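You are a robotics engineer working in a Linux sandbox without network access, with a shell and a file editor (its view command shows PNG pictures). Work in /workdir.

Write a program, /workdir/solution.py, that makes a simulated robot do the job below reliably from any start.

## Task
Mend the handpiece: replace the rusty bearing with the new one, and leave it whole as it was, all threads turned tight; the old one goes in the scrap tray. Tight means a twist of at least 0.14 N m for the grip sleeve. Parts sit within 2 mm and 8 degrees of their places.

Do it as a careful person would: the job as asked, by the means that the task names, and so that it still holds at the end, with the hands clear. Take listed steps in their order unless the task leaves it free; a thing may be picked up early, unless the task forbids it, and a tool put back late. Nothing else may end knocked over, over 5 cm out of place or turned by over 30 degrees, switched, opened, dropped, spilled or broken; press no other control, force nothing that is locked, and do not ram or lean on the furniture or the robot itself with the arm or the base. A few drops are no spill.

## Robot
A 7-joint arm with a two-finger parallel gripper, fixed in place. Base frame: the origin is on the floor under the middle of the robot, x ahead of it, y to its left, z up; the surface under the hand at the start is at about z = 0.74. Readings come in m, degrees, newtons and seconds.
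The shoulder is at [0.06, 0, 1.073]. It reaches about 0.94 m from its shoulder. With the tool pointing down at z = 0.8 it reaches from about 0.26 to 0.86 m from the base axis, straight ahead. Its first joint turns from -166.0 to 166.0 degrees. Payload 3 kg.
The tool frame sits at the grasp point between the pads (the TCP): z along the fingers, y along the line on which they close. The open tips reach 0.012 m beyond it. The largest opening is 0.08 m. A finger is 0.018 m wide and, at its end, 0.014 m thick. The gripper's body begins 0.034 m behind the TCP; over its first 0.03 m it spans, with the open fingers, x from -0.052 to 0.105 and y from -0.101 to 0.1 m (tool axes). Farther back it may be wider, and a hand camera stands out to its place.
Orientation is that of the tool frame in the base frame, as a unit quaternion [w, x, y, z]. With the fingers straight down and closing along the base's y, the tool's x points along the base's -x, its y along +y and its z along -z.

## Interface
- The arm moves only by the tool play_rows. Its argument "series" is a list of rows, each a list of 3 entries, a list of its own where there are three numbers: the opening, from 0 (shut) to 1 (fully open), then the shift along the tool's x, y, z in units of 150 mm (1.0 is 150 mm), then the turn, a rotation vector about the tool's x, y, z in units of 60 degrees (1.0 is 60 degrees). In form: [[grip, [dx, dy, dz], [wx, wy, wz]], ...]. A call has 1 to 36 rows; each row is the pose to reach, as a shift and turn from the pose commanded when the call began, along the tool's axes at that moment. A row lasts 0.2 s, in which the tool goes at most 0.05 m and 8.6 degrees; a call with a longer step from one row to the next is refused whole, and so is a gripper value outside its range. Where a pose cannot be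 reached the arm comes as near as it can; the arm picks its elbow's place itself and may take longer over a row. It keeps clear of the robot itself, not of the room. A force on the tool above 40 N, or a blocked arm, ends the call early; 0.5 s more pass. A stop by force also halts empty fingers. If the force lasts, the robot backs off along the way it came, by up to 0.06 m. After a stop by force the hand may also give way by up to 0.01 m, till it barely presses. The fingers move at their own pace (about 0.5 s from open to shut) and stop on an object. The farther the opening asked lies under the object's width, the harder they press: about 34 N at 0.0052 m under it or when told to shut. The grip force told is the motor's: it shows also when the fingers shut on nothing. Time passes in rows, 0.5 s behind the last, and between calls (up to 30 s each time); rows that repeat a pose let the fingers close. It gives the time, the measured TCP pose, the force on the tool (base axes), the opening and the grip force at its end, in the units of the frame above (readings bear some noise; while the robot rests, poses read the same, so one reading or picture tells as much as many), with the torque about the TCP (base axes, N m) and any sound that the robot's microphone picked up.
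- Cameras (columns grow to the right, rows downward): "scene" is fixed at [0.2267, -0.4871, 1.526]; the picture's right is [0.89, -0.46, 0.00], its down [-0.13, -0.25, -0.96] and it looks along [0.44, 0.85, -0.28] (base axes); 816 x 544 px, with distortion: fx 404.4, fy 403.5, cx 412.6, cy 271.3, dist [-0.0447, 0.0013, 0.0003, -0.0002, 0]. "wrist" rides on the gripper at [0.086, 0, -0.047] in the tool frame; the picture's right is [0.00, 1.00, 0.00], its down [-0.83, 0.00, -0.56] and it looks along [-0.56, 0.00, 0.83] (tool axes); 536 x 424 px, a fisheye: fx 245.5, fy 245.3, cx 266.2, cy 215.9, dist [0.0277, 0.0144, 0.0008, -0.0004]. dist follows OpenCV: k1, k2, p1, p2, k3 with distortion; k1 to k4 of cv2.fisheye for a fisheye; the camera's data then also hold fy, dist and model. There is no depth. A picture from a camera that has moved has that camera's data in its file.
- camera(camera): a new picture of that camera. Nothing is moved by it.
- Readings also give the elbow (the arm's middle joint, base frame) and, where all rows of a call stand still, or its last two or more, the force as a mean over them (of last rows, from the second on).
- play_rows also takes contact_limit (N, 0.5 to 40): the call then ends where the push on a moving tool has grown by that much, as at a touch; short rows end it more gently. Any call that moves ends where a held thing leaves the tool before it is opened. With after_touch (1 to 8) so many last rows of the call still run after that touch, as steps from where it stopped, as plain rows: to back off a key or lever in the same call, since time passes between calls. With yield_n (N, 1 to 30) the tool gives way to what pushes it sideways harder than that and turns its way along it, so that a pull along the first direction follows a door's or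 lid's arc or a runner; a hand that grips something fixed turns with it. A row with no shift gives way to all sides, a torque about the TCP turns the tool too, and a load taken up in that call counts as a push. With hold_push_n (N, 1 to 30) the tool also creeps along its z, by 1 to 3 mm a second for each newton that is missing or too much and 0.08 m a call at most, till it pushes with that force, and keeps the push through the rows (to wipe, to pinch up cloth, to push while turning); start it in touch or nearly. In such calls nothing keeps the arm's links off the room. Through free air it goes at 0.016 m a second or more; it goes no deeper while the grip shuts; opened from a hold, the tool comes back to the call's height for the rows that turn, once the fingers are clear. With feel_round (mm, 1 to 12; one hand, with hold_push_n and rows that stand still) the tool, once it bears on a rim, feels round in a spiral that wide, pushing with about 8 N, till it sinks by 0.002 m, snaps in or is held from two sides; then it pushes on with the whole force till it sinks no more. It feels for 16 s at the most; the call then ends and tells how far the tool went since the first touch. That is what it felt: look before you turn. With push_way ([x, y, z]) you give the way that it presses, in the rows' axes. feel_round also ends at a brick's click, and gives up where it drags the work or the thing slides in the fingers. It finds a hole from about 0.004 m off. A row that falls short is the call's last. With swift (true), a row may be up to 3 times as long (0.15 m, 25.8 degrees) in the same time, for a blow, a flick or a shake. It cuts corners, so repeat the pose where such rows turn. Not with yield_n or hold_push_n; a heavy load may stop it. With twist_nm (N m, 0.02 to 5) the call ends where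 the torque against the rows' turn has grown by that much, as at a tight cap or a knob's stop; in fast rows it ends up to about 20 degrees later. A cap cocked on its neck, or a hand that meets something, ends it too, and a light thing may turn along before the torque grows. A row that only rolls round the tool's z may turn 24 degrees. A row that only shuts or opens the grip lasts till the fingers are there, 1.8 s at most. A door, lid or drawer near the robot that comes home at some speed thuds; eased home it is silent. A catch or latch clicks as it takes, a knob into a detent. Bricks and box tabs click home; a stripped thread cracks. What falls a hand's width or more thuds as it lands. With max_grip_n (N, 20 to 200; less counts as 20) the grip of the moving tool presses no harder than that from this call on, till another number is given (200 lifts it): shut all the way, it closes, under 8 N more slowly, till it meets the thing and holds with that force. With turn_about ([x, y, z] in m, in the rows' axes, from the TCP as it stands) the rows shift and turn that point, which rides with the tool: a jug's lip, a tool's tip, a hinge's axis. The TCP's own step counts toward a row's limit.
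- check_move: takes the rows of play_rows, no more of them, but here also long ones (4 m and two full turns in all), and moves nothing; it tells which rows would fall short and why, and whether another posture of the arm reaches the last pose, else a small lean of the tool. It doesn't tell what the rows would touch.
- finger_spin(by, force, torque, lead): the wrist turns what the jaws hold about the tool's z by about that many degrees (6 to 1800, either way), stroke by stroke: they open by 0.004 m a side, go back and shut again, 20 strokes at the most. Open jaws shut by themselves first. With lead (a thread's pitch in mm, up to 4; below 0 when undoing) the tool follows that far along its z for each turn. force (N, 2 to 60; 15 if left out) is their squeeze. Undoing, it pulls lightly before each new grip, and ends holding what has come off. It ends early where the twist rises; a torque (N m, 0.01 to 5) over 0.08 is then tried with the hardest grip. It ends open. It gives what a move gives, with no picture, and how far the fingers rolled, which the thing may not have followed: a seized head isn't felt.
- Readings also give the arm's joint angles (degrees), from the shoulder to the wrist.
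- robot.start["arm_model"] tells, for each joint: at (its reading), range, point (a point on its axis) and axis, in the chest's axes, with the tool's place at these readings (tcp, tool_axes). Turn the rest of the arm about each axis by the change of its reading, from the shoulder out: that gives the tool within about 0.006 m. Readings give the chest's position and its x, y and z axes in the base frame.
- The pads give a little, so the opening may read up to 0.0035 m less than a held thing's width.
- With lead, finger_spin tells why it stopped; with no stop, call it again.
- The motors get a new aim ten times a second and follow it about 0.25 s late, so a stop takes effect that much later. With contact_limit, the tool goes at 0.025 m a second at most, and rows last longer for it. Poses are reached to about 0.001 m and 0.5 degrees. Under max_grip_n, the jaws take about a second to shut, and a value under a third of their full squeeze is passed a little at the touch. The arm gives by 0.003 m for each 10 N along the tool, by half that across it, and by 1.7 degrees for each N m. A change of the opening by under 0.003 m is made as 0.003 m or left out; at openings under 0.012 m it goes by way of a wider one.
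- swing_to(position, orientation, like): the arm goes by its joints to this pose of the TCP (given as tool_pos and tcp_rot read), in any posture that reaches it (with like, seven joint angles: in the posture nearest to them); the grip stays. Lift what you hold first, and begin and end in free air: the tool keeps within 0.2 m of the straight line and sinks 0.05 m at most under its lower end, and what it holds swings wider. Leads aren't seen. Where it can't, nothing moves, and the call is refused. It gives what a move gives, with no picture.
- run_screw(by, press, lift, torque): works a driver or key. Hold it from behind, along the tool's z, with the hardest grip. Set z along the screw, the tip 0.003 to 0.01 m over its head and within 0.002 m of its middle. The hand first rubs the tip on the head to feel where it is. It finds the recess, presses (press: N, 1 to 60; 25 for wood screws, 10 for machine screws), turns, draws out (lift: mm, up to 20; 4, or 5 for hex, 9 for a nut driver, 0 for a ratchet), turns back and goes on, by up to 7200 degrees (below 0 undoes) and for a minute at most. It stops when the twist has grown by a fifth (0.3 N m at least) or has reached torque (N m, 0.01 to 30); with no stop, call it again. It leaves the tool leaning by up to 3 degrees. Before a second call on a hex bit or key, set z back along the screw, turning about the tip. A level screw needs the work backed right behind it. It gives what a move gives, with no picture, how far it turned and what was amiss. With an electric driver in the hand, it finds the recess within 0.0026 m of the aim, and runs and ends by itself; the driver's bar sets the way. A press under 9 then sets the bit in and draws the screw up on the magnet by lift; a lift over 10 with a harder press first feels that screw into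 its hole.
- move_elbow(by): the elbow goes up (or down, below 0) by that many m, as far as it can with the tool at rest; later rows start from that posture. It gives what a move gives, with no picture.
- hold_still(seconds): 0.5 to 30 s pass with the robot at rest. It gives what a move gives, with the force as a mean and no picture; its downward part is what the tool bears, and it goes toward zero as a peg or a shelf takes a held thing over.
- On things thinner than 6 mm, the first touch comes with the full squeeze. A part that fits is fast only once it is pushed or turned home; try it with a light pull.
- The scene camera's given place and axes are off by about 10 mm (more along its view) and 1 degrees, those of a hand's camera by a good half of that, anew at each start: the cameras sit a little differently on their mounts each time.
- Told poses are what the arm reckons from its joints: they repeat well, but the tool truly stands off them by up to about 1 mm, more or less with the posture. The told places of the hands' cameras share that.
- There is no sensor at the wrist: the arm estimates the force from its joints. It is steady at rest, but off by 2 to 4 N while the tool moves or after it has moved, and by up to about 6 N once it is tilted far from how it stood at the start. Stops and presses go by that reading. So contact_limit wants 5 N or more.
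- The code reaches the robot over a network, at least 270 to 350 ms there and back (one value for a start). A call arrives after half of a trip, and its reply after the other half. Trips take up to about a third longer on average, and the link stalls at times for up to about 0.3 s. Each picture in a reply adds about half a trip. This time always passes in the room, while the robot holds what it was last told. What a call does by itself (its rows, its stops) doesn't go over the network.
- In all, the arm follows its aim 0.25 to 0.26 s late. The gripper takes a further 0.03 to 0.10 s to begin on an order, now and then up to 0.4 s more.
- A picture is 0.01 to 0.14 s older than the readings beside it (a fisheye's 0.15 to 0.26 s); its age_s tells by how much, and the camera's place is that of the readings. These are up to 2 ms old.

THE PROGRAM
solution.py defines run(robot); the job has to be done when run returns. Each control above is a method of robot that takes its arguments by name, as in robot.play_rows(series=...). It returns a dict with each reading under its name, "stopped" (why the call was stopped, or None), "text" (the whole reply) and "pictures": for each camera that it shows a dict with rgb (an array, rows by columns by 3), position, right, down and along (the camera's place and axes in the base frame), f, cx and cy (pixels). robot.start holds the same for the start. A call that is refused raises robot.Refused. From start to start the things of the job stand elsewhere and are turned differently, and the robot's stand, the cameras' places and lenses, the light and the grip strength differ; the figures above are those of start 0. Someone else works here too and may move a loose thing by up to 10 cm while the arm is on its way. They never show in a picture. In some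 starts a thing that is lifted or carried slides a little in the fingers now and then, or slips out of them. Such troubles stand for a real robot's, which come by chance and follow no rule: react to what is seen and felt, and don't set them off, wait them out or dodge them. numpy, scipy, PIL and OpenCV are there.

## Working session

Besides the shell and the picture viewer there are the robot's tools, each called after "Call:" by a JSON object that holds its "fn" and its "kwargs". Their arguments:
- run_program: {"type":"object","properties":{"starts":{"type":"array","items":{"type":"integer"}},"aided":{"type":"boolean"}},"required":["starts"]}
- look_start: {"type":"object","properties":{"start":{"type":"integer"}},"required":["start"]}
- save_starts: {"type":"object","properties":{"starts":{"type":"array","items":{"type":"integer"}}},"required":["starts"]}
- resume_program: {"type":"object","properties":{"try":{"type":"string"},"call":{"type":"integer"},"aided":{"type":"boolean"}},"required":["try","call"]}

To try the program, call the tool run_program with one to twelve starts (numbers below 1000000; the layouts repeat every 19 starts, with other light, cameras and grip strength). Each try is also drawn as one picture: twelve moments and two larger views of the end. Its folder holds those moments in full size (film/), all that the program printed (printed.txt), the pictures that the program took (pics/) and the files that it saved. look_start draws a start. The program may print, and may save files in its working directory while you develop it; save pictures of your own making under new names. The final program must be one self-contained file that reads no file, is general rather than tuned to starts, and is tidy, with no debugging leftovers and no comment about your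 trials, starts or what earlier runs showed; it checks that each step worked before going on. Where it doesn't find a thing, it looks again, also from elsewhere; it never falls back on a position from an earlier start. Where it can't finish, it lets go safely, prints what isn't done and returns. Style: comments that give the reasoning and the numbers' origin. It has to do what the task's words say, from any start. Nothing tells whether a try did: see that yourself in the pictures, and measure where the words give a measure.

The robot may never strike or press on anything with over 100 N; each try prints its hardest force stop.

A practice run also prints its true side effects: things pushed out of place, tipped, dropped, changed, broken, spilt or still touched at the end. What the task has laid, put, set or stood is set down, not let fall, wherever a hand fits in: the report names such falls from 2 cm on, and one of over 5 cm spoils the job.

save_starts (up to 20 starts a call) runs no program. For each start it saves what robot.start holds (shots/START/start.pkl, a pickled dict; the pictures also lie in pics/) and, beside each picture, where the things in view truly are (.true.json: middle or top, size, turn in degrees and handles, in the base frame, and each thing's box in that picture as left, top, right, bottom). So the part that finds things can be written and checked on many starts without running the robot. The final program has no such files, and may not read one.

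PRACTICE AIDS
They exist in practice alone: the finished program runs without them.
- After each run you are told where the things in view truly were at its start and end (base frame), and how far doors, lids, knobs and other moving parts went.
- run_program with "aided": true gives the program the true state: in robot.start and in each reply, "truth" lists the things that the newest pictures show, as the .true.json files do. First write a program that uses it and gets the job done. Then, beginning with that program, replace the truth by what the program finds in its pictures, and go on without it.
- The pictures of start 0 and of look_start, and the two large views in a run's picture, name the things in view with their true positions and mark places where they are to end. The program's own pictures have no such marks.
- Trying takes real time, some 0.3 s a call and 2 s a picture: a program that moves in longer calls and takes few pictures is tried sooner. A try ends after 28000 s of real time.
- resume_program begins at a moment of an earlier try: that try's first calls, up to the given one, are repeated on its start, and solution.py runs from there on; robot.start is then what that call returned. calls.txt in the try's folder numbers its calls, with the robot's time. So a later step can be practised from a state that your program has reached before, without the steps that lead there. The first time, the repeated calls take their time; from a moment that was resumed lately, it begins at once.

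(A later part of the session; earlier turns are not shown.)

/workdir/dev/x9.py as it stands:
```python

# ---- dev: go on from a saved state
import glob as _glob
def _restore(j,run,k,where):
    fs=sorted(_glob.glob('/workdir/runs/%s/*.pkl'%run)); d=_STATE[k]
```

```bash
cd /workdir; cat src/p3_arm.py; cat dev/debug.py; cat dev/mk9.py
```

```text
# ------------------------------------------------------------------------------------------ moving

class Arm:
    """Moves the hand by position and stance. Rows count from the pose last commanded, which the
    robot does not tell, so it is kept here."""

    def __init__(self, robot):
        self.robot = robot
        self.now = robot.start
        self.opening = min(self.now["width"], FULL_OPENING)
        self.load = None
        self.trust_reading()

    @property
    def position(self):
        return np.array(self.now["tool_pos"], float)

    def trust_reading(self):
        self.aim, self.axes = self.position, quaternion_axes(self.now["tcp_rot"])
        # The yaw is counted on over whole turns, as the last joint is.
        self.yaw = nearest_turn(bearing_of(self.axes[:, 1]) - 90,
                                radial(self.aim) - self.now["joint angles"][6])
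        self.lean = np.degrees(np.arctan2(self.axes[:, 2] @ heading(self.yaw), -self.axes[2, 2]))

    def check_load(self):
        if self.load and (self.now["width"] < self.load.width / 2
                          or "left the tool" in (self.now["stopped"] or "")):
            part, self.load = self.load, None
            self.trust_reading()
            raise Setback(f"the {part.name} slipped out of the fingers")

    def go(self, position=None, yaw=None, lean=None, opening=None, step=0.04, touch=None, **options):
        """Go straight, by step a row. With touch (N), a contact ends the move and False comes back."""
        first = np.r_[self.aim, self.yaw, self.lean]
        last = np.r_[self.aim if position is None else position,
                     self.yaw if yaw is None else yaw, self.lean if lean is None else lean]
        self.opening = self.opening if opening is None else opening
        count = int(max(np.linalg.norm((last - first)[:3]) / step,
                        np.linalg.norm((last - first)[3:]) / 8)) + 1
        way = [*np.linspace(first, last, count + 1)[1:], last]
        if touch:
            options["contact_limit"] = touch
        # A call takes 36 rows, and its turn has to stay under half a circle.
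        size = 36 if abs(last[3] - first[3]) < 150 else 18
        while way:
            part, way = way[:size], way[size:]
            begin, end = np.r_[self.aim, self.yaw, self.lean], part[-1]
            self.now = self.robot.play_rows(series=[self.row(pose) for pose in part], **options)
            self.check_load()
            if self.now["stopped"]:
                # The command has stopped on the rows' line, level with the hand.
                line = (end - begin)[:3]
                share = np.clip((self.position - begin[:3]) @ line / (line @ line + 1e-12), 0, 1)
                end = begin + share * (end - begin)
            self.aim, self.yaw, self.lean, self.axes = end[:3], end[3], end[4], tool_axes(*end[3:])
            # The arm gives by 0.3 mm for each newton, and may be pressing with up to the limit.
            short = np.linalg.norm(self.position - self.aim) > 0.004 + 0.0005 * (touch or 0)
            if short:
                self.trust_reading()
            if self.now["stopped"] and touch:
                return False
            if self.now["stopped"] or short:
                raise Setback(self.now["stopped"] or "the arm fell short of a pose")
        if not touch:
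            # The hand lands about 0.3 mm off at random; a lasting offset is slowly taken over.
            self.aim = self.aim + 0.2 * (self.position - self.aim)
        return True

    def row(self, pose):
        turn = Rotation.from_matrix(self.axes.T @ tool_axes(*pose[3:])).as_rotvec(degrees=True)
        shift = (pose[:3] - self.aim) @ self.axes
        return [self.opening / FULL_OPENING, (shift / 0.15).tolist(), (turn / 60).tolist()]

    def to_height(self, z, **options):
        return self.go(at(self.aim, z), **options)

    def try_grip(self, part, extra=0):
        """Shut the fingers; they open again unless they have closed on that part's width, or on up
        to an extra width more. The pads give by up to 0.0035."""
        self.go(opening=0, max_grip_n=200)
        if -0.0035 < self.now["width"] - part.width < 0.0035 + extra:
            self.load = part
        else:
            self.release(part.opening)
        return self.load is part

    def grip(self, part, extra=0):
        if not self.try_grip(part, extra):
            raise Setback(f"the fingers did not close on the {part.name}")

    def release(self, opening):
        """Open the fingers, after easing any push under which the hand would spring forward."""
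        if np.linalg.norm(self.position - self.aim) > 0.0015:
            self.go(self.position)
        self.load = None
        self.go(opening=opening)

    def spin(self, **options):
        """Turn what is between the jaws stroke by stroke; gives the reason why that ended."""
        self.now = self.robot.finger_spin(**options)
        self.trust_reading()
        self.opening = 0 if self.now["gripper_force"] > 5 else self.now["width"]
        return self.now["stopped"] or ""

    def twist(self, by, torque):
        """Turn the held part clockwise, slowly so that the stop is prompt. True if that much
        torque has ended the turn."""
        rows = [[0, [0, 0, 0], [0, 0, turn / 60]] for turn in range(2, by + 1, 2)]
        self.now = self.robot.play_rows(series=rows, twist_nm=torque)
        self.trust_reading()
        return "torque" in (self.now["stopped"] or "")


def wrist_yaw(yaw, point):
    """A yaw, give or take whole turns. The middle of the last joint's range is 45 degrees left of
    the radial; from 164 degrees off that middle on, the elbow has to swing out."""
    return nearest_turn(yaw, radial(point) + 45)


def wrist_point(position, axes):
    """The last joints' axes cross 0.207 behind the TCP and 0.088 to the shoulder's side (the arm
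    model)."""
    flange = position - 0.207 * axes[:, 2]
    inward = SHOULDER - flange
    return flange + 0.088 * unit(inward - (inward @ axes[:, 2]) * axes[:, 2])


def wrist_reach(position, axes):
    """How far from the shoulder the wrist has to be; the arm is at full stretch at 0.719."""
    return np.linalg.norm(wrist_point(position, axes) - SHOULDER)


def depth(boxes, axes):
    """How far the lowest corner of some boxes of the hand is under the TCP."""
    return -np.minimum(boxes[:, 0] * axes[2], boxes[:, 1] * axes[2]).sum(axis=1).min()


def clearance(position, axes, opening, obstacles):
    """The least distance of hand and forearm from the obstacles' points, and from the bench of all
    but the fingers."""
    boxes, wrist = hand_boxes(opening), wrist_point(position, axes)
    lowest = min(position[2] - depth(boxes[4:], axes), wrist[2] - FOREARM_RADIUS)
    local = (obstacles - position) @ axes
    outside = np.maximum(boxes[:, None, 0] - local, local - boxes[:, None, 1])
    gaps = np.linalg.norm(np.maximum(outside, 0), axis=2) + np.minimum(outside.max(axis=2), 0)
    # A hand that leans outwards brings the wrist low. Wrist and forearm are taken as a rounded
    # slab that points to the shoulder; with the elbow up, they only rise from there.
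    x, y, z = unit(SHOULDER - wrist)
    level = np.hypot(x, y)
    local = (obstacles - wrist) @ np.array([[x, -y / level, -z * x / level],
                                            [y, x / level, -z * y / level], [z, 0, level]])
    forearm = np.linalg.norm(local - np.clip(local, [0, -0.06, 0], [0.2, 0.06, 0]), axis=1) - FOREARM_RADIUS
    return min(gaps.min(initial=np.inf), forearm.min(initial=np.inf), lowest - BENCH)


def post(centre, radius, bottom, top):
    """Points on an upright cylinder."""
    heights = np.linspace(bottom, top, int((top - bottom) / 0.008) + 2)
    return np.vstack([at(centre, 0) + circle(radius, z, 12) for z in heights])




# ---- development logging only
import pickle as _pk, sys as _sys, traceback as _tb
_LOG=open('log.txt','w'); _K=[0]
def _log(*a): print(*a,file=_LOG,flush=True)
def _who():
    f=_sys._getframe(2); n=[]
    while f:
        if f.f_code.co_name not in('<genexpr>','<lambda>','run','_plain_run','go','look','to_height','call','<module>','wrapped') and 'self' in f.f_locals: n.append(f.f_code.co_name)
        f=f.f_back
    return '/'.join(n[::-1][-3:])
class _Robot:
    def __init__(s,r): s.r=r; s.start=r.start; s.Refused=r.Refused; s.job=None
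    def __getattr__(s,name):
        def call(**kw):
            out=getattr(s.r,name)(**kw); w=_who()
            if name=='camera':
                s.truth=out.get('truth'); j=s.job; tag='%03d_%s'%(_K[0],w.replace('/','-')); _K[0]+=1
                _pk.dump(dict(pic=out['pictures']['wrist'],reading={k:v for k,v in j.arm.now.items() if k not in('pictures','truth')},truth=out.get('truth'),mount=j.mount,home=j.home,poses=dict(j.poses),card=j.card),open(tag+'.pkl','wb'))
                _log('   pic',tag,[(t['name'][:6],t.get('centre'),t.get('tilt')) for t in out.get('truth') or [] if j.arm.load and j.arm.load.name in t['name']] or '')
            elif name!='check_move':
                R=quaternion_axes(out['tcp_rot'])
                _log('%6.1f'%out['t'],w,name[:4],np.round(out['tool_pos'],4).tolist(),'y%.0f l%.0f'%(bearing_of(R[:,1])-90,np.degrees(np.arcsin(np.hypot(*R[:2,2])))),'F',out['ft_force'],'T',out['ft_torque'][2],'w',out['width'],out['gripper_force'],'J3 %.0f'%out['joint angles'][2],kw.get('contact_limit',''),(out['stopped'] or '').replace('the force on the tool changed by as much as was asked','touch').replace('stopped in ','')[:60],[x for x in out['text'].split('\n') if x.startswith(('heard','fingers rolled'))] or '')
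            return out
        return call
def _trace(owner,name,fmt=lambda r:r):
    f=owner[name] if isinstance(owner,dict) else getattr(owner,name)
    def wrapped(*a,**k):
        r=f(*a,**k)
        with np.printoptions(precision=4,suppress=True): _log('     >',name,[getattr(x,'name',x) for x in a if isinstance(x,(str,Part))],fmt(r))
        return r
    if isinstance(owner,dict): owner[name]=wrapped
    else: setattr(owner,name,wrapped)
for _n in('head_sag','sleeve_sag','shank_tip','collar_gap','find_card','identify'): _trace(globals(),_n)
for _n in('shared_lean','is_home','is_seated','whereabouts'): _trace(Repair,_n)
_tr=Workplace.track
def _track(self,name,view):
    old=self.poses[name].copy(); r=_tr(self,name,view)
    if not r or distance(old,self.poses[name])>0.0015: _log('     > track',name,r,np.round(old,4),np.round(locate(view,LOOSE[name],old)[0],4),round(locate(view,LOOSE[name],old)[1],2))
    return r
Workplace.track=_track
_st=Workplace.stance
def _stance(self,part,point,leans):
    r=_st(self,part,point,leans)
    if _sys._getframe(1).f_code.co_name!='<genexpr>': _log('     > stance',part.name,np.round(point,4),np.round(r,2))
    return r
Workplace.stance=_stance
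_init=Workplace.__init__
def _init2(self,robot): _init(self,robot); robot.job=self
Workplace.__init__=_init2
_plain_run=run
def run(robot):
    r=_Robot(robot)
    try: _plain_run(r)
    except Exception: print(_tb.format_exc()[-1500:])
    _log('mount',np.round(r.job.mount*1e3,1),'home',r.job.home,r.job.poses)
# mk9.py run pic part -> dev/x9.py (restores the state of that run at that picture) ; prints the call number
import sys,glob,pickle,base64,zlib,re,cv2,numpy as np
run,k,part=sys.argv[1],int(sys.argv[2]),sys.argv[3]
fs=sorted(glob.glob(f'/workdir/runs/{run}/*.pkl')); L=lambda f:pickle.load(open(f,'rb'))
d=L(fs[k]); first=[]
for f in fs[:8]:
    e=L(f); p=dict(e['pic']); p['rgb']=cv2.imencode('.jpg',np.asarray(p['rgb']),[1,97])[1].tobytes(); first.append((p,e['reading']))
S=dict(mount=d['mount'].tolist(),home=d['home'].tolist(),poses={n:p.tolist() for n,p in d['poses'].items()},card=d['card'].tolist(),first=first)
open('/workdir/dev/x9.py','w').write(f'''
import base64 as _b, zlib as _z
_ST=_pk.loads(_z.decompress(_b.b64decode("{base64.b64encode(zlib.compress(pickle.dumps(S))).decode()}")))
_trace(globals(),'fit_part',lambda r:(round(float(r[0]),2),r[1],'tilt',round(np.degrees(np.arccos(r[2][2]))),'az',round(bearing_of(r[2]))))
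_insp=Salvage.inspect
def _insp2(self,part,near):
    r=_insp(self,part,near); print('  truth',[(t['centre'],t['tilt']) for t in getattr(self.robot,'truth',None) or [] if part.name in t['name']]); return r
Salvage.inspect=_insp2
def _plain_run(robot):
    j=Repair(robot); j.mount=np.array(_ST['mount']); j.home=np.array(_ST['home']); j.card=np.array(_ST['card']); j.poses={{n:np.array(p) for n,p in _ST['poses'].items()}}
    for p,r in _ST['first']:
        p['rgb']=cv2.imdecode(np.frombuffer(p['rgb'],np.uint8),1); j.first_views.append(View(dict(pictures=dict(wrist=p)),r,j.mount))
    j.where=dict(zip((POLISHER,SLEEVE,OLD_BEARING,NEW_BEARING),"{sys.argv[4]}".split(',')))
    part={part}
    try: j.bring(part,('hand',)); print('now',j.where[part])
    except Setback as e: print(e)
    if {len(sys.argv)>5}:
        for name,step in j.steps()[{sys.argv[5] if len(sys.argv)>5 else 0}:]: print(name); step()
        j.withdraw()
    j.look()
''')
cams=[l for l in open(f'/workdir/runs/{run}/calls.txt') if 'camera' in l]; print(fs[k],cams[k])
```

```bash
cd /workdir; cat src/p2_vision.py
```

```text
# ------------------------------------------------------------------------------------------ seeing

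# Light and colour cast vary, so all colours are taken relative to the bench's green, (1, 1, 1).
# Then a white plate is about (1.4, 1.3, 1.7), the stand (0.4, 0.6, 1.1), the tray (1.3, 0.2, 0.4),
# the polisher (0.15, 0.7, 0.5) and rust (0.6, 0.3, 0.2). Ratios hold in the hand's shadow, too.
COLOURS = {
    "bench": lambda r, g, b: (abs(r - g) < 0.12 * g) & (abs(b - g) < 0.12 * g),
    "white": lambda r, g, b: ((b > 1.12 * g) & (abs(r - g) < 0.2 * g) & (g > 0.7)
                              | (r > 1.25) & (g > 1.2) & (b > 1.35)),       # overexposed
    "blue": lambda r, g, b: (b > 1.8 * r) & (b > 1.4 * g) & (b > 0.25),
    "red": lambda r, g, b: (r > 2.6 * g) & (b > 1.1 * g) & (r > 0.3),
    "green": lambda r, g, b: (g > 1.9 * r) & (g > 1.05 * b) & (g > 0.12),
    "rust": lambda r, g, b: (r > 1.3 * g) & (b < 1.0 * g) & (r > 0.15),
    "steel": lambda r, g, b: (b > 1.1 * g) & (r > 0.8 * g) & (r < 1.25 * g),
}
# Mixes of the channels in which a thing of that colour is brighter than what lies around it.
SHADES = {"white": (0.25, 0.25, 0.5), "dark": (-0.25, -0.25, -0.5), "green": (-1, 1, 0),
          "blue": (-1, 0, 1), "red": (1, -1, 0)}


def sample(image, pixels):
    flat = np.asarray(pixels, np.float32).reshape(-1, pixels.shape[-2], 2)
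    values = cv2.remap(image, flat, None, cv2.INTER_LINEAR, borderMode=cv2.BORDER_REPLICATE)
    return values.reshape(pixels.shape[:-1] + image.shape[2:])


def contrast(a, b, gain):
    """How unlike two colours are, from 0 to 1. Hue counts most, as shadows only dim."""
    ratio = np.log((a + 0.05) / (b + 0.05))
    light = ratio.mean(axis=-1, keepdims=True)
    return np.tanh(gain * (abs(light[..., 0]) / 0.8 + abs(ratio - light).sum(axis=-1) / 0.5))


def bench_colour(rgb):
    """Under any colour cast the bench is the greenest large surface; it fills a third or more of
    a picture, and its greenness is about 0.13 above that of grey things."""
    pixels = cv2.blur(rgb, (5, 5))[::4, ::4].reshape(-1, 3) + 1
    pixels = pixels[pixels[:, 1] > 30]
    greenness = np.log(pixels) @ [-0.5, 1, -0.5]
    return np.median(pixels[abs(greenness - np.percentile(greenness, 85)) < 0.05], axis=0)


class View:
    """A picture of the wrist camera. The mount is the camera's shift and turn (in radians) from
    the place that the robot tells, in the camera's axes."""

    def __init__(self, reply, reading, mount):
        picture = reply["pictures"]["wrist"]
        told_axes = np.transpose([picture["right"], picture["down"], picture["along"]])
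        self.told = np.array(picture["position"]), Rotation.from_matrix(told_axes).as_matrix()
        self.focal = np.array([picture["f"], picture["fy"]])
        self.centre = np.array([picture["cx"], picture["cy"]])
        self.lens = [*picture["dist"][::-1], 1]
        self.tcp = np.array(reading["tool_pos"])
        self.tool = quaternion_axes(reading["tcp_rot"])
        self.yaw, self.opening = bearing_of(self.tool[:, 1]) - 90, reading["width"]
        self.earlier = None     # a view from the same place, to compare with
        self.remount(mount)
        rgb = np.asarray(picture["rgb"], np.float32)
        self.rgb = rgb / bench_colour(rgb)
        self.smooth = cv2.GaussianBlur(self.rgb, (0, 0), 0.8)

    def remount(self, mount):
        position, axes = self.told
        self.eye = position + axes @ mount[:3]
        self.axes = axes @ Rotation.from_rotvec(mount[3:6]).as_matrix()

    def project(self, points):
        q = (points - self.eye) @ self.axes
        radius = np.hypot(q[..., 0], q[..., 1]) + 1e-12
        angle = np.arctan2(radius, q[..., 2])
        bent = angle * np.polyval(self.lens, angle ** 2)
        return q[..., :2] * (bent / radius)[..., None] * self.focal + self.centre

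    def sees(self, points):
        """Which points lie in the picture's lit circle and not behind the fingers or the palm."""
        pixels = self.project(points)
        size = np.array(self.rgb.shape[1::-1])
        seen = np.all((pixels > 4) & (pixels < size - 5), axis=-1)
        seen &= np.linalg.norm(pixels - self.centre, axis=-1) < 1.1 * self.focal[0]
        eye, way = (self.eye - self.tcp) @ self.tool, (points - self.eye) @ self.tool + 1e-9
        seen &= way[..., 2] > -0.2 * way[..., 0]
        for box in hand_boxes(self.opening)[:4]:
            ends = (box - eye) / way[..., None, :]
            enters, leaves = ends.min(-2).max(-1), ends.max(-2).min(-1)
            seen &= (enters > leaves) | (enters > 1)
        return seen

    def shade(self, name, smooth=False):
        rgb = self.smooth if smooth else self.rgb
        mix = rgb @ np.array(SHADES[name], np.float32)
        # The tray's walls and floor are lit very differently; only their redness is the same.
        return mix / (rgb[..., 0] + 0.3) if name == "red" else mix

    def colours(self, points):
        return sample(self.smooth, self.project(points))

    def shows(self, colour, points):
        """Which of the points have that colour."""
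        return COLOURS[colour](*np.moveaxis(self.colours(points), -1, 0))

    def novelty(self, points):
        """How much the points differ from the earlier view, or else from bare bench."""
        colours = self.colours(points)
        before = self.earlier.colours(points) if self.earlier else np.clip(colours[..., 1:2], 0.6, 1.2)
        return contrast(colours, before, 2) ** 2

    def dark_spot(self, point, radius, rim):
        """By what share a level disc is darker than a circle around it."""
        light = self.shade("white")
        inner = sample(light, self.project(point + circle(radius / 2, 0))).mean()
        return 1 - inner / np.percentile(sample(light, self.project(point + circle(rim, 0))), 25)


def circle(radius, z, count=36):
    return radius * heading(np.arange(count) * 360 / count) + z * UP


def bench_grid(centre, reach, z, pitch):
    steps = np.arange(-reach, reach + pitch / 2, pitch)
    x, y = np.meshgrid(centre[0] + steps, centre[1] + steps)
    return np.stack([x, y, np.full_like(x, z)], axis=-1)


# The outline of a thing's top, in its own axes. If its side has the top's colour, the edge that
# faces the camera is seen at the foot instead. Round things have no half size and no yaw. The
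# tolerance, in pixels, is wider for rounded or slanted walls.
Outline = namedtuple("Outline", "shade points normals foot half tolerance")
# Pixels of a view at which points of an outline were found; usable are all that could be seen.
Edges = namedtuple("Edges", "view points pixels normals usable found")


def box_outline(shade, half, z, corner, foot=None, tolerance=1):
    points, normals = [], []
    for axis, sign in ((0, 1), (0, -1), (1, 1), (1, -1)):
        normal, along, length = sign * np.eye(3)[axis], np.eye(3)[1 - axis], half[1 - axis]
        for t in np.linspace(corner - length, length - corner, int(length / 0.002)):
            points.append(half[axis] * normal + t * along + z * UP)
            normals.append(normal)
    return Outline(shade, np.array(points), np.array(normals), foot, half, tolerance)


def round_outline(shade, radius, z, foot=None):
    return Outline(shade, circle(radius, z), circle(1, 0), foot, None, 1)


def head_outline(top):
    return round_outline("green", HEAD_RADIUS, top, foot=top - HEAD_HEIGHT)


STAND = box_outline("blue", (0.036, 0.048), BENCH + 0.007, corner=0.010, tolerance=1.5)
LOOSE = {"board": box_outline("white", (0.055, 0.028), PLATE_TOP, corner=0.004),
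         "holder": box_outline("white", (0.048, 0.028), PLATE_TOP, corner=0.004),
         "tray": box_outline("red", (0.0545, 0.039), TRAY_RIM, corner=0.010, foot=TRAY_FLOOR,
                             tolerance=2.5)}


def silhouette(view, outline, pose):
    """The outline as this view has it: its points, their pixels and the normals in the picture."""
    points, normals = outline.points.copy(), turned(outline.normals, pose[2])
    if outline.foot is not None:
        points[np.sum(normals * (view.eye - placed(points, pose)), axis=1) > 0, 2] = outline.foot
    world = placed(points, pose)
    pixels = view.project(world)
    along = view.project(world + 1e-4 * np.cross(UP, normals)) - pixels
    across = along[:, ::-1] * [-1, 1] / np.linalg.norm(along, axis=1, keepdims=True)
    outward = np.sum(across * (view.project(world + 1e-4 * normals) - pixels), axis=1)
    return points, pixels, across * np.sign(outward)[:, None]


def find_edges(view, outline, pose, slack=0):
    """Find an outline's edges to a fraction of a pixel. It may lie up to slack pixels off."""
    points, pixels, normals = silhouette(view, outline, pose)
    usable = view.sees(placed(points, pose))
    if slack:
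        smooth = view.shade(outline.shade, smooth=True)
        shifts = np.mgrid[-slack:slack + 1, -slack:slack + 1].reshape(2, -1).T[:, None]
        fall = (sample(smooth, pixels + shifts - 1.5 * normals)
                - sample(smooth, pixels + shifts + 1.5 * normals))
        # Clipped, so that many fair edges count for more than a few glaring ones.
        pixels = pixels + shifts[np.argmax((np.clip(fall, -0.1, 0.2) + 0.05 * fall) @ usable)]
    # The steepest fall of the shade within 2.5 px, by a Gaussian's derivative of 1 px.
    image, offsets = view.shade(outline.shade), np.arange(-22, 23) / 4
    line = pixels[:, None] + offsets[:, None] * normals[:, None]
    along = (normals[:, ::-1] * [-1, 1])[:, None]
    profile = sum(sample(image, line + side * along) for side in (-1, 0, 1)) / 3
    x = np.arange(-12, 13) / 4
    kernel = x * np.exp(-x * x / 2)
    fall = -cv2.filter2D(profile, -1, kernel[None] / kernel[13:].sum())[:, 12:-12]
    peak = np.clip(fall.argmax(axis=1), 1, fall.shape[1] - 2)
    before, top, after = (fall[np.arange(len(peak)), peak + k] for k in (-1, 0, 1))
    found = usable & (top >= before) & (top >= after) & (top > 0.06)
    offset = offsets[12 + peak] + (before - after) / np.minimum(before - 2 * top + after, -1e-9) / 8
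    return Edges(view, points, pixels + np.where(found, offset, 0)[:, None] * normals, normals,
                 usable, found)


def misfit(edges, pose):
    """How far, in pixels, the outline at a pose lies outside the edges that were found."""
    off = edges.view.project(placed(edges.points, pose)) - edges.pixels
    return np.sum(off * edges.normals, axis=1) * edges.found


def support(edges, outline, pose):
    """The share of the outline that is borne out. Ends and sides count apart, as the sides alone
    also fit a thing that was pushed along them."""
    good = edges.found & (abs(misfit(edges, pose)) < outline.tolerance)
    ends = abs(outline.normals[:, 0]) > 0.7
    return min(good[part].sum() / max(edges.usable[part].sum(), part.sum() / 2)
               for part in (ends, ~ends))


def locate(view, outline, pose, slack=3):
    """Fit an outline near a pose; gives the better pose and its support."""
    pose, free = np.array(pose, float), 3 if outline.half else 2
    for play in (slack, 0, 0):
        edges = find_edges(view, outline, pose, play)
        if edges.found.sum() < 10:
            return pose, 0.0
        pose[:free] = least_squares(lambda x: misfit(edges, [*x, pose[2]]), pose[:free],
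                                    loss="soft_l1" if play else "cauchy", f_scale=0.4 * outline.tolerance,
                                    x_scale=[0.001, 0.001, 1][:free]).x
    return pose, support(edges, outline, pose)


def search(view, outline, centre, reach):
    """Rough poses, best first, at which a rectangle of the outline's colour and size stands out."""
    pitch = 0.0025
    grid = bench_grid(centre, reach + 0.06, outline.points[0, 2], pitch)
    seen = view.sees(grid)
    inside = seen & view.shows(outline.shade, grid)
    inside &= np.linalg.norm(grid[..., :2] - SHOULDER[:2], axis=-1) < 0.92    # in the arm's reach
    # The card shows pictures of the stand, but only the real one has the bench around it.
    outside = seen & ~view.shows("bench", grid) if outline is STAND else inside

    def share(mask, kernel):
        total, count = (cv2.filter2D(np.float32(m), -1, np.float32(kernel / kernel.sum()),
                                     borderType=cv2.BORDER_CONSTANT) for m in (mask, seen))
        return total / np.maximum(count, 0.6)

    yaws, scores = np.arange(0, 180, 5), []
    for yaw in yaws:
        local = turned(bench_grid((0, 0), 0.08, 0, pitch), -yaw)
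        out = np.max(abs(local[..., :2]) - outline.half, axis=-1)
        scores.append(share(inside, out < 0) - share(outside, (out > 0.002) & (out < 0.012)))
    best, poses = np.max(scores, axis=0), []
    while best.max() > 0.3 and len(poses) < 5:
        row, column = np.unravel_index(best.argmax(), best.shape)
        point = grid[row, column]
        poses.append(at(point, yaws[np.argmax([score[row, column] for score in scores])]))
        best[np.linalg.norm(grid - point, axis=-1) < 0.045] = 0
    return poses


def identify(view, name, centre, reach):
    """The pose of a loose thing that is in full view somewhere in reach of a point, or None."""
    outline, fits = LOOSE[name], []
    # Board and holder differ only by 14 mm in length. So each must fit better than the other does,
    # be that centred on it or flush with either end.
    rival = {"board": "holder", "holder": "board"}.get(name)
    for rough in search(view, outline, centre, reach):
        pose, share = locate(view, outline, rough, slack=5)
        if share > 0.6 and view.sees(placed(outline.points, pose)).mean() > 0.85:
            if rival:
                share -= max(locate(view, LOOSE[rival], pose + shift * heading(pose[2]), 0)[1]
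                             for shift in (-0.007, 0, 0.007))
            fits.append((share, *pose))
    return np.array(max(fits)[1:]) if fits and max(fits)[0] > 0.1 else None


def adjust(sightings, mount, poses, loss):
    """Fit the camera's mount and the things' poses together to edges from several views.
    A sighting is (name, outline, edges)."""
    names, views = list(poses), {edges.view for _, _, edges in sightings}
    start = np.concatenate([mount, *poses.values()])
    # The task gives the mount to about 6 mm and 0.6 degrees. A round thing keeps its yaw.
    has_yaw = {name for name, outline, _ in sightings if outline.half}
    doubt = np.concatenate([[0.006] * 3, [0.01] * 3,
                            *([0.05, 0.05, 20 if name in has_yaw else 1e-3] for name in names)])

    def residuals(x):
        for view in views:
            view.remount(x[:6])
        pose = dict(zip(names, x[6:].reshape(-1, 3)))
        prior = (x - np.r_[np.zeros(6), start[6:]]) / doubt
        return np.concatenate([misfit(edges, pose[name]) for name, _, edges in sightings] + [prior])

    x = least_squares(residuals, start, loss=loss, f_scale=0.4, x_scale=doubt).x
    residuals(x)
    return x[:6], dict(zip(names, x[6:].reshape(-1, 3)))


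def find_card(view, stand):
    """The pose of the middle of the instruction card's lower edge (yaw: into the card), or None.
    That edge is the long line behind the stand at which the bench turns into white."""
    pitch = 0.005
    local = np.stack(np.broadcast_arrays(np.arange(0.04, 0.5, pitch)[:, None],
                                         np.arange(-0.45, 0.45, pitch), BENCH), axis=-1)
    best, pose = 25, None
    for yaw in stand[2] + np.arange(-30, 31, 2):
        grid = placed(local, at(stand, yaw))
        white, bench = view.shows("white", grid) & view.sees(grid), view.shows("bench", grid)
        edge = ~white[:-20] & white[2:-18] & ~bench[12:-8] & ~bench[20:]
        counts = cv2.boxFilter(np.float32(edge), -1, (round(CARD_WIDTH / pitch), 1),
                               normalize=False, borderType=cv2.BORDER_CONSTANT)
        if counts.max() > best:
            best, row = counts.max(), counts.max(axis=1).argmax()
            pose = at(grid[row + 1, counts[row] == best].mean(axis=0), yaw)
    return pose


def head_sag(view, top):
    """How far the top of the polisher's head is below a point."""
    outline, drops = head_outline(top[2]), np.arange(-0.016, 0.016, 0.0002)
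    front = abs(outline.normals @ view.tool[:, 1]) < 0.6      # the rest may be behind the pads
    image = view.shade("green", smooth=True)
    points, _, normals = silhouette(view, outline, at(top, 0))
    pixels = view.project(points + at(top, 0) - drops[:, None, None] * UP)
    fall = sample(image, pixels - normals) - sample(image, pixels + normals)
    return drops[fall[:, front].mean(axis=1).argmax()]


def sleeve_sag(view, foot):
    """How far the sleeve's lower end is below a point, by the edges that its two rims make."""
    facing = heading(bearing_of(view.eye - foot) + np.arange(-40, 41, 10))
    rims = foot + np.vstack([0.0125 * facing, SLEEVE_LENGTH * UP - 0.0075 * facing])
    drops = np.arange(-0.005, 0.018, 0.0002)
    above, below = (view.colours(rims - (drops + half)[:, None, None] * UP) for half in (-0.0008, 0.0008))
    return drops[np.sqrt(abs(above - below).sum(axis=-1)).mean(axis=1).argmax()]


def shank_tip(view, head):
    """How far the tip of the held polisher lies off the plumb line under the middle of its head."""
    side = view.tool[:, 1]
    ahead, offsets = np.cross(side, UP), np.arange(-0.004, 0.0041, 0.0002)[:, None]

    def rod(tips, first, last):
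        """How much the 3 mm shank differs from both its flanks over a stretch of its length."""
        points = head + np.linspace(first, last, 8)[:, None] * (tips - head)[:, None]
        left, right, *inner = (sample(view.rgb, view.project(points + off * side))
                               for off in (-0.0024, 0.0024, -0.001, 0, 0.001))
        return np.mean([np.minimum(abs(c - left).sum(-1), abs(c - right).sum(-1)) for c in inner], (0, 2))

    plumb = head - (POLISHER_LENGTH - HEAD_HEIGHT / 2) * UP
    tip = plumb + offsets[rod(plumb + offsets * side, 0.55, 0.9).argmax()] * side
    # Seen aslant from above, a tip that swings ahead makes the shank look shorter. Its rounded
    # end alone does so by 0.9 mm.
    tips = tip + offsets * ahead
    tip = tips[(rod(tips, 0.93, 1.0) - rod(tips, 1.04, 1.11)).argmax()] - 0.0009 * ahead
    return tip - plumb


def collar_gap(view, axis):
    """The height of the dark gap between the collar and the sleeve's lower rim."""
    heights = COLLAR_TOP + np.arange(-0.006, 0.016, 0.00025)
    facing = heading(bearing_of(view.eye - axis) + np.arange(-30, 31, 5))
    points = at(axis, 0) + 0.013 * facing + heights[:, None, None] * UP
    light = sample(view.shade("white"), view.project(points)).mean(axis=1)
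    return 0.00025 * np.sum(light < 0.55 * np.percentile(light, 70))


def contour(part):
    """Where a part's contour runs, as rows of height, radius and angle round its axis. The sides
    are at 90 and 270 degrees from the point of a rim that is seen farthest along the axis."""
    rows = []
    for piece in part.shape:
        heights, radii = np.transpose(piece)
        for height in np.linspace(heights[0], heights[-1], int(np.ptp(heights) / 0.004) + 2):
            rows += [(height, np.interp(height, heights, radii), angle) for angle in (90, 270)]
        for end, middle in ((0, 180), (-1, 0)):
            angles = middle + np.linspace(-70, 70, int(radii[end] / 0.0016))
            rows += [(*piece[end], angle) for angle in angles]
    return np.array(rows)


def likeness(views, part, poses, floor, gap):
    """How well poses (waist and axis) of a loose part explain the views, judged by the colours a
    gap inside and outside its contour. A resting attitude on the floor is the most likely."""
    centre, axis = poses[:, None, :3], unit(poses[:, None, 3:])
    height, radius, angle = contour(part).T[..., None]
    sin, cos = np.sin(np.radians(angle)), np.cos(np.radians(angle))
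    spine, score = centre + (height - waist(part)) * axis, 0
    for view in views:
        sight = unit(view.eye - centre)
        side, facing = unit(np.cross(sight, axis)), np.sum(sight * axis, axis=-1, keepdims=True)
        points = spine + radius * (sin * side + cos * np.cross(side, axis) * np.where(facing < 0, -1, 1))
        normal = unit((abs(facing) + 0.1) * sin * side + cos * np.cross(side, sight))
        inner, outer = points - np.minimum(gap, radius) * normal, points + gap * normal
        inside = view.colours(inner)
        step = contrast(inside, view.colours(outer), 1.5)
        edge = view.novelty(inner) * (step + 1 - view.novelty(outer)) / 2
        if part is POLISHER:
            # The faint shank shows as a line that differs from both its flanks.
            line = np.minimum(*(contrast(inside, view.colours(p), 3) for p in (outer, 2 * spine - outer)))
            green = view.shows("green", inner)
            edge = np.where(radius[:, 0] < 0.002, line * ~green, edge * green)
        score += edge.mean(axis=1) / len(views)
    lowest = np.min(spine[..., 2] - radius[:, 0] * np.hypot(axis[..., 0], axis[..., 1]), axis=1)
    odd = abs(np.degrees(np.arccos(axis[..., 2])) - part.tilts).min(axis=1)
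    return score - 20 * abs(np.minimum(lowest - floor, 0.002)) - 0.003 * np.minimum(odd, 25)


def fit_part(views, part, near):
    """The (likeness, waist, axis) of a part that lies near a point of a level floor. Of random
    poses, the best are kept and scattered ever more narrowly."""
    views = [view for view in views if view.sees(near + circle(0.02, 0.01)).all()] or views
    random, count = np.random.default_rng(0), 6000
    tilts = np.radians(random.choice(part.tilts, (count, 1)))
    axes = np.sin(tilts) * heading(random.uniform(0, 360, count)) + np.cos(tilts) * UP
    poses = np.hstack([near + random.uniform([-0.5, -0.5, 0], [0.5, 0.5, 1], (count, 3)) * part.width, axes])
    for spread in (1, 1, 0.7, 0.7, 0.5, 0.3, 0.2, 0.1, 0.05, 0):
        scores = likeness(views, part, poses, near[2], 0.001 + 0.002 * spread)
        best = poses[np.argsort(-scores)[:40]]
        scatter = random.normal(0, [0.002] * 3 + [0.1] * 3, (800, 6))
        poses = np.vstack([best, np.repeat(best, 20, axis=0) + spread * scatter])
    return scores.max(), best[0, :3], unit(best[0, 3:])


def new_spots(views, part, centre, reach):
    """Places where something of a part's colour and size has turned up, the plainest first."""
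    pitch = 0.002
    grid = bench_grid(centre, reach, BENCH + 0.012, pitch)
    seen = [view.sees(grid) for view in views]
    votes = sum(s * view.shows(part.colour, grid) * view.novelty(grid) for s, view in zip(seen, views))
    share = np.float32(votes / np.maximum(sum(seen), 3))
    size = part.width / 3 / pitch
    score = cv2.GaussianBlur(share, (0, 0), size) - cv2.GaussianBlur(share, (0, 0), 2 * size)
    spots, least = [], max(score.max() / 3, 0.03)
    while score.max() > least and len(spots) < 8:
        spots.append(grid[np.unravel_index(score.argmax(), score.shape)])
        score[np.linalg.norm(grid - spots[-1], axis=-1) < 0.025] = 0
    return spots
```

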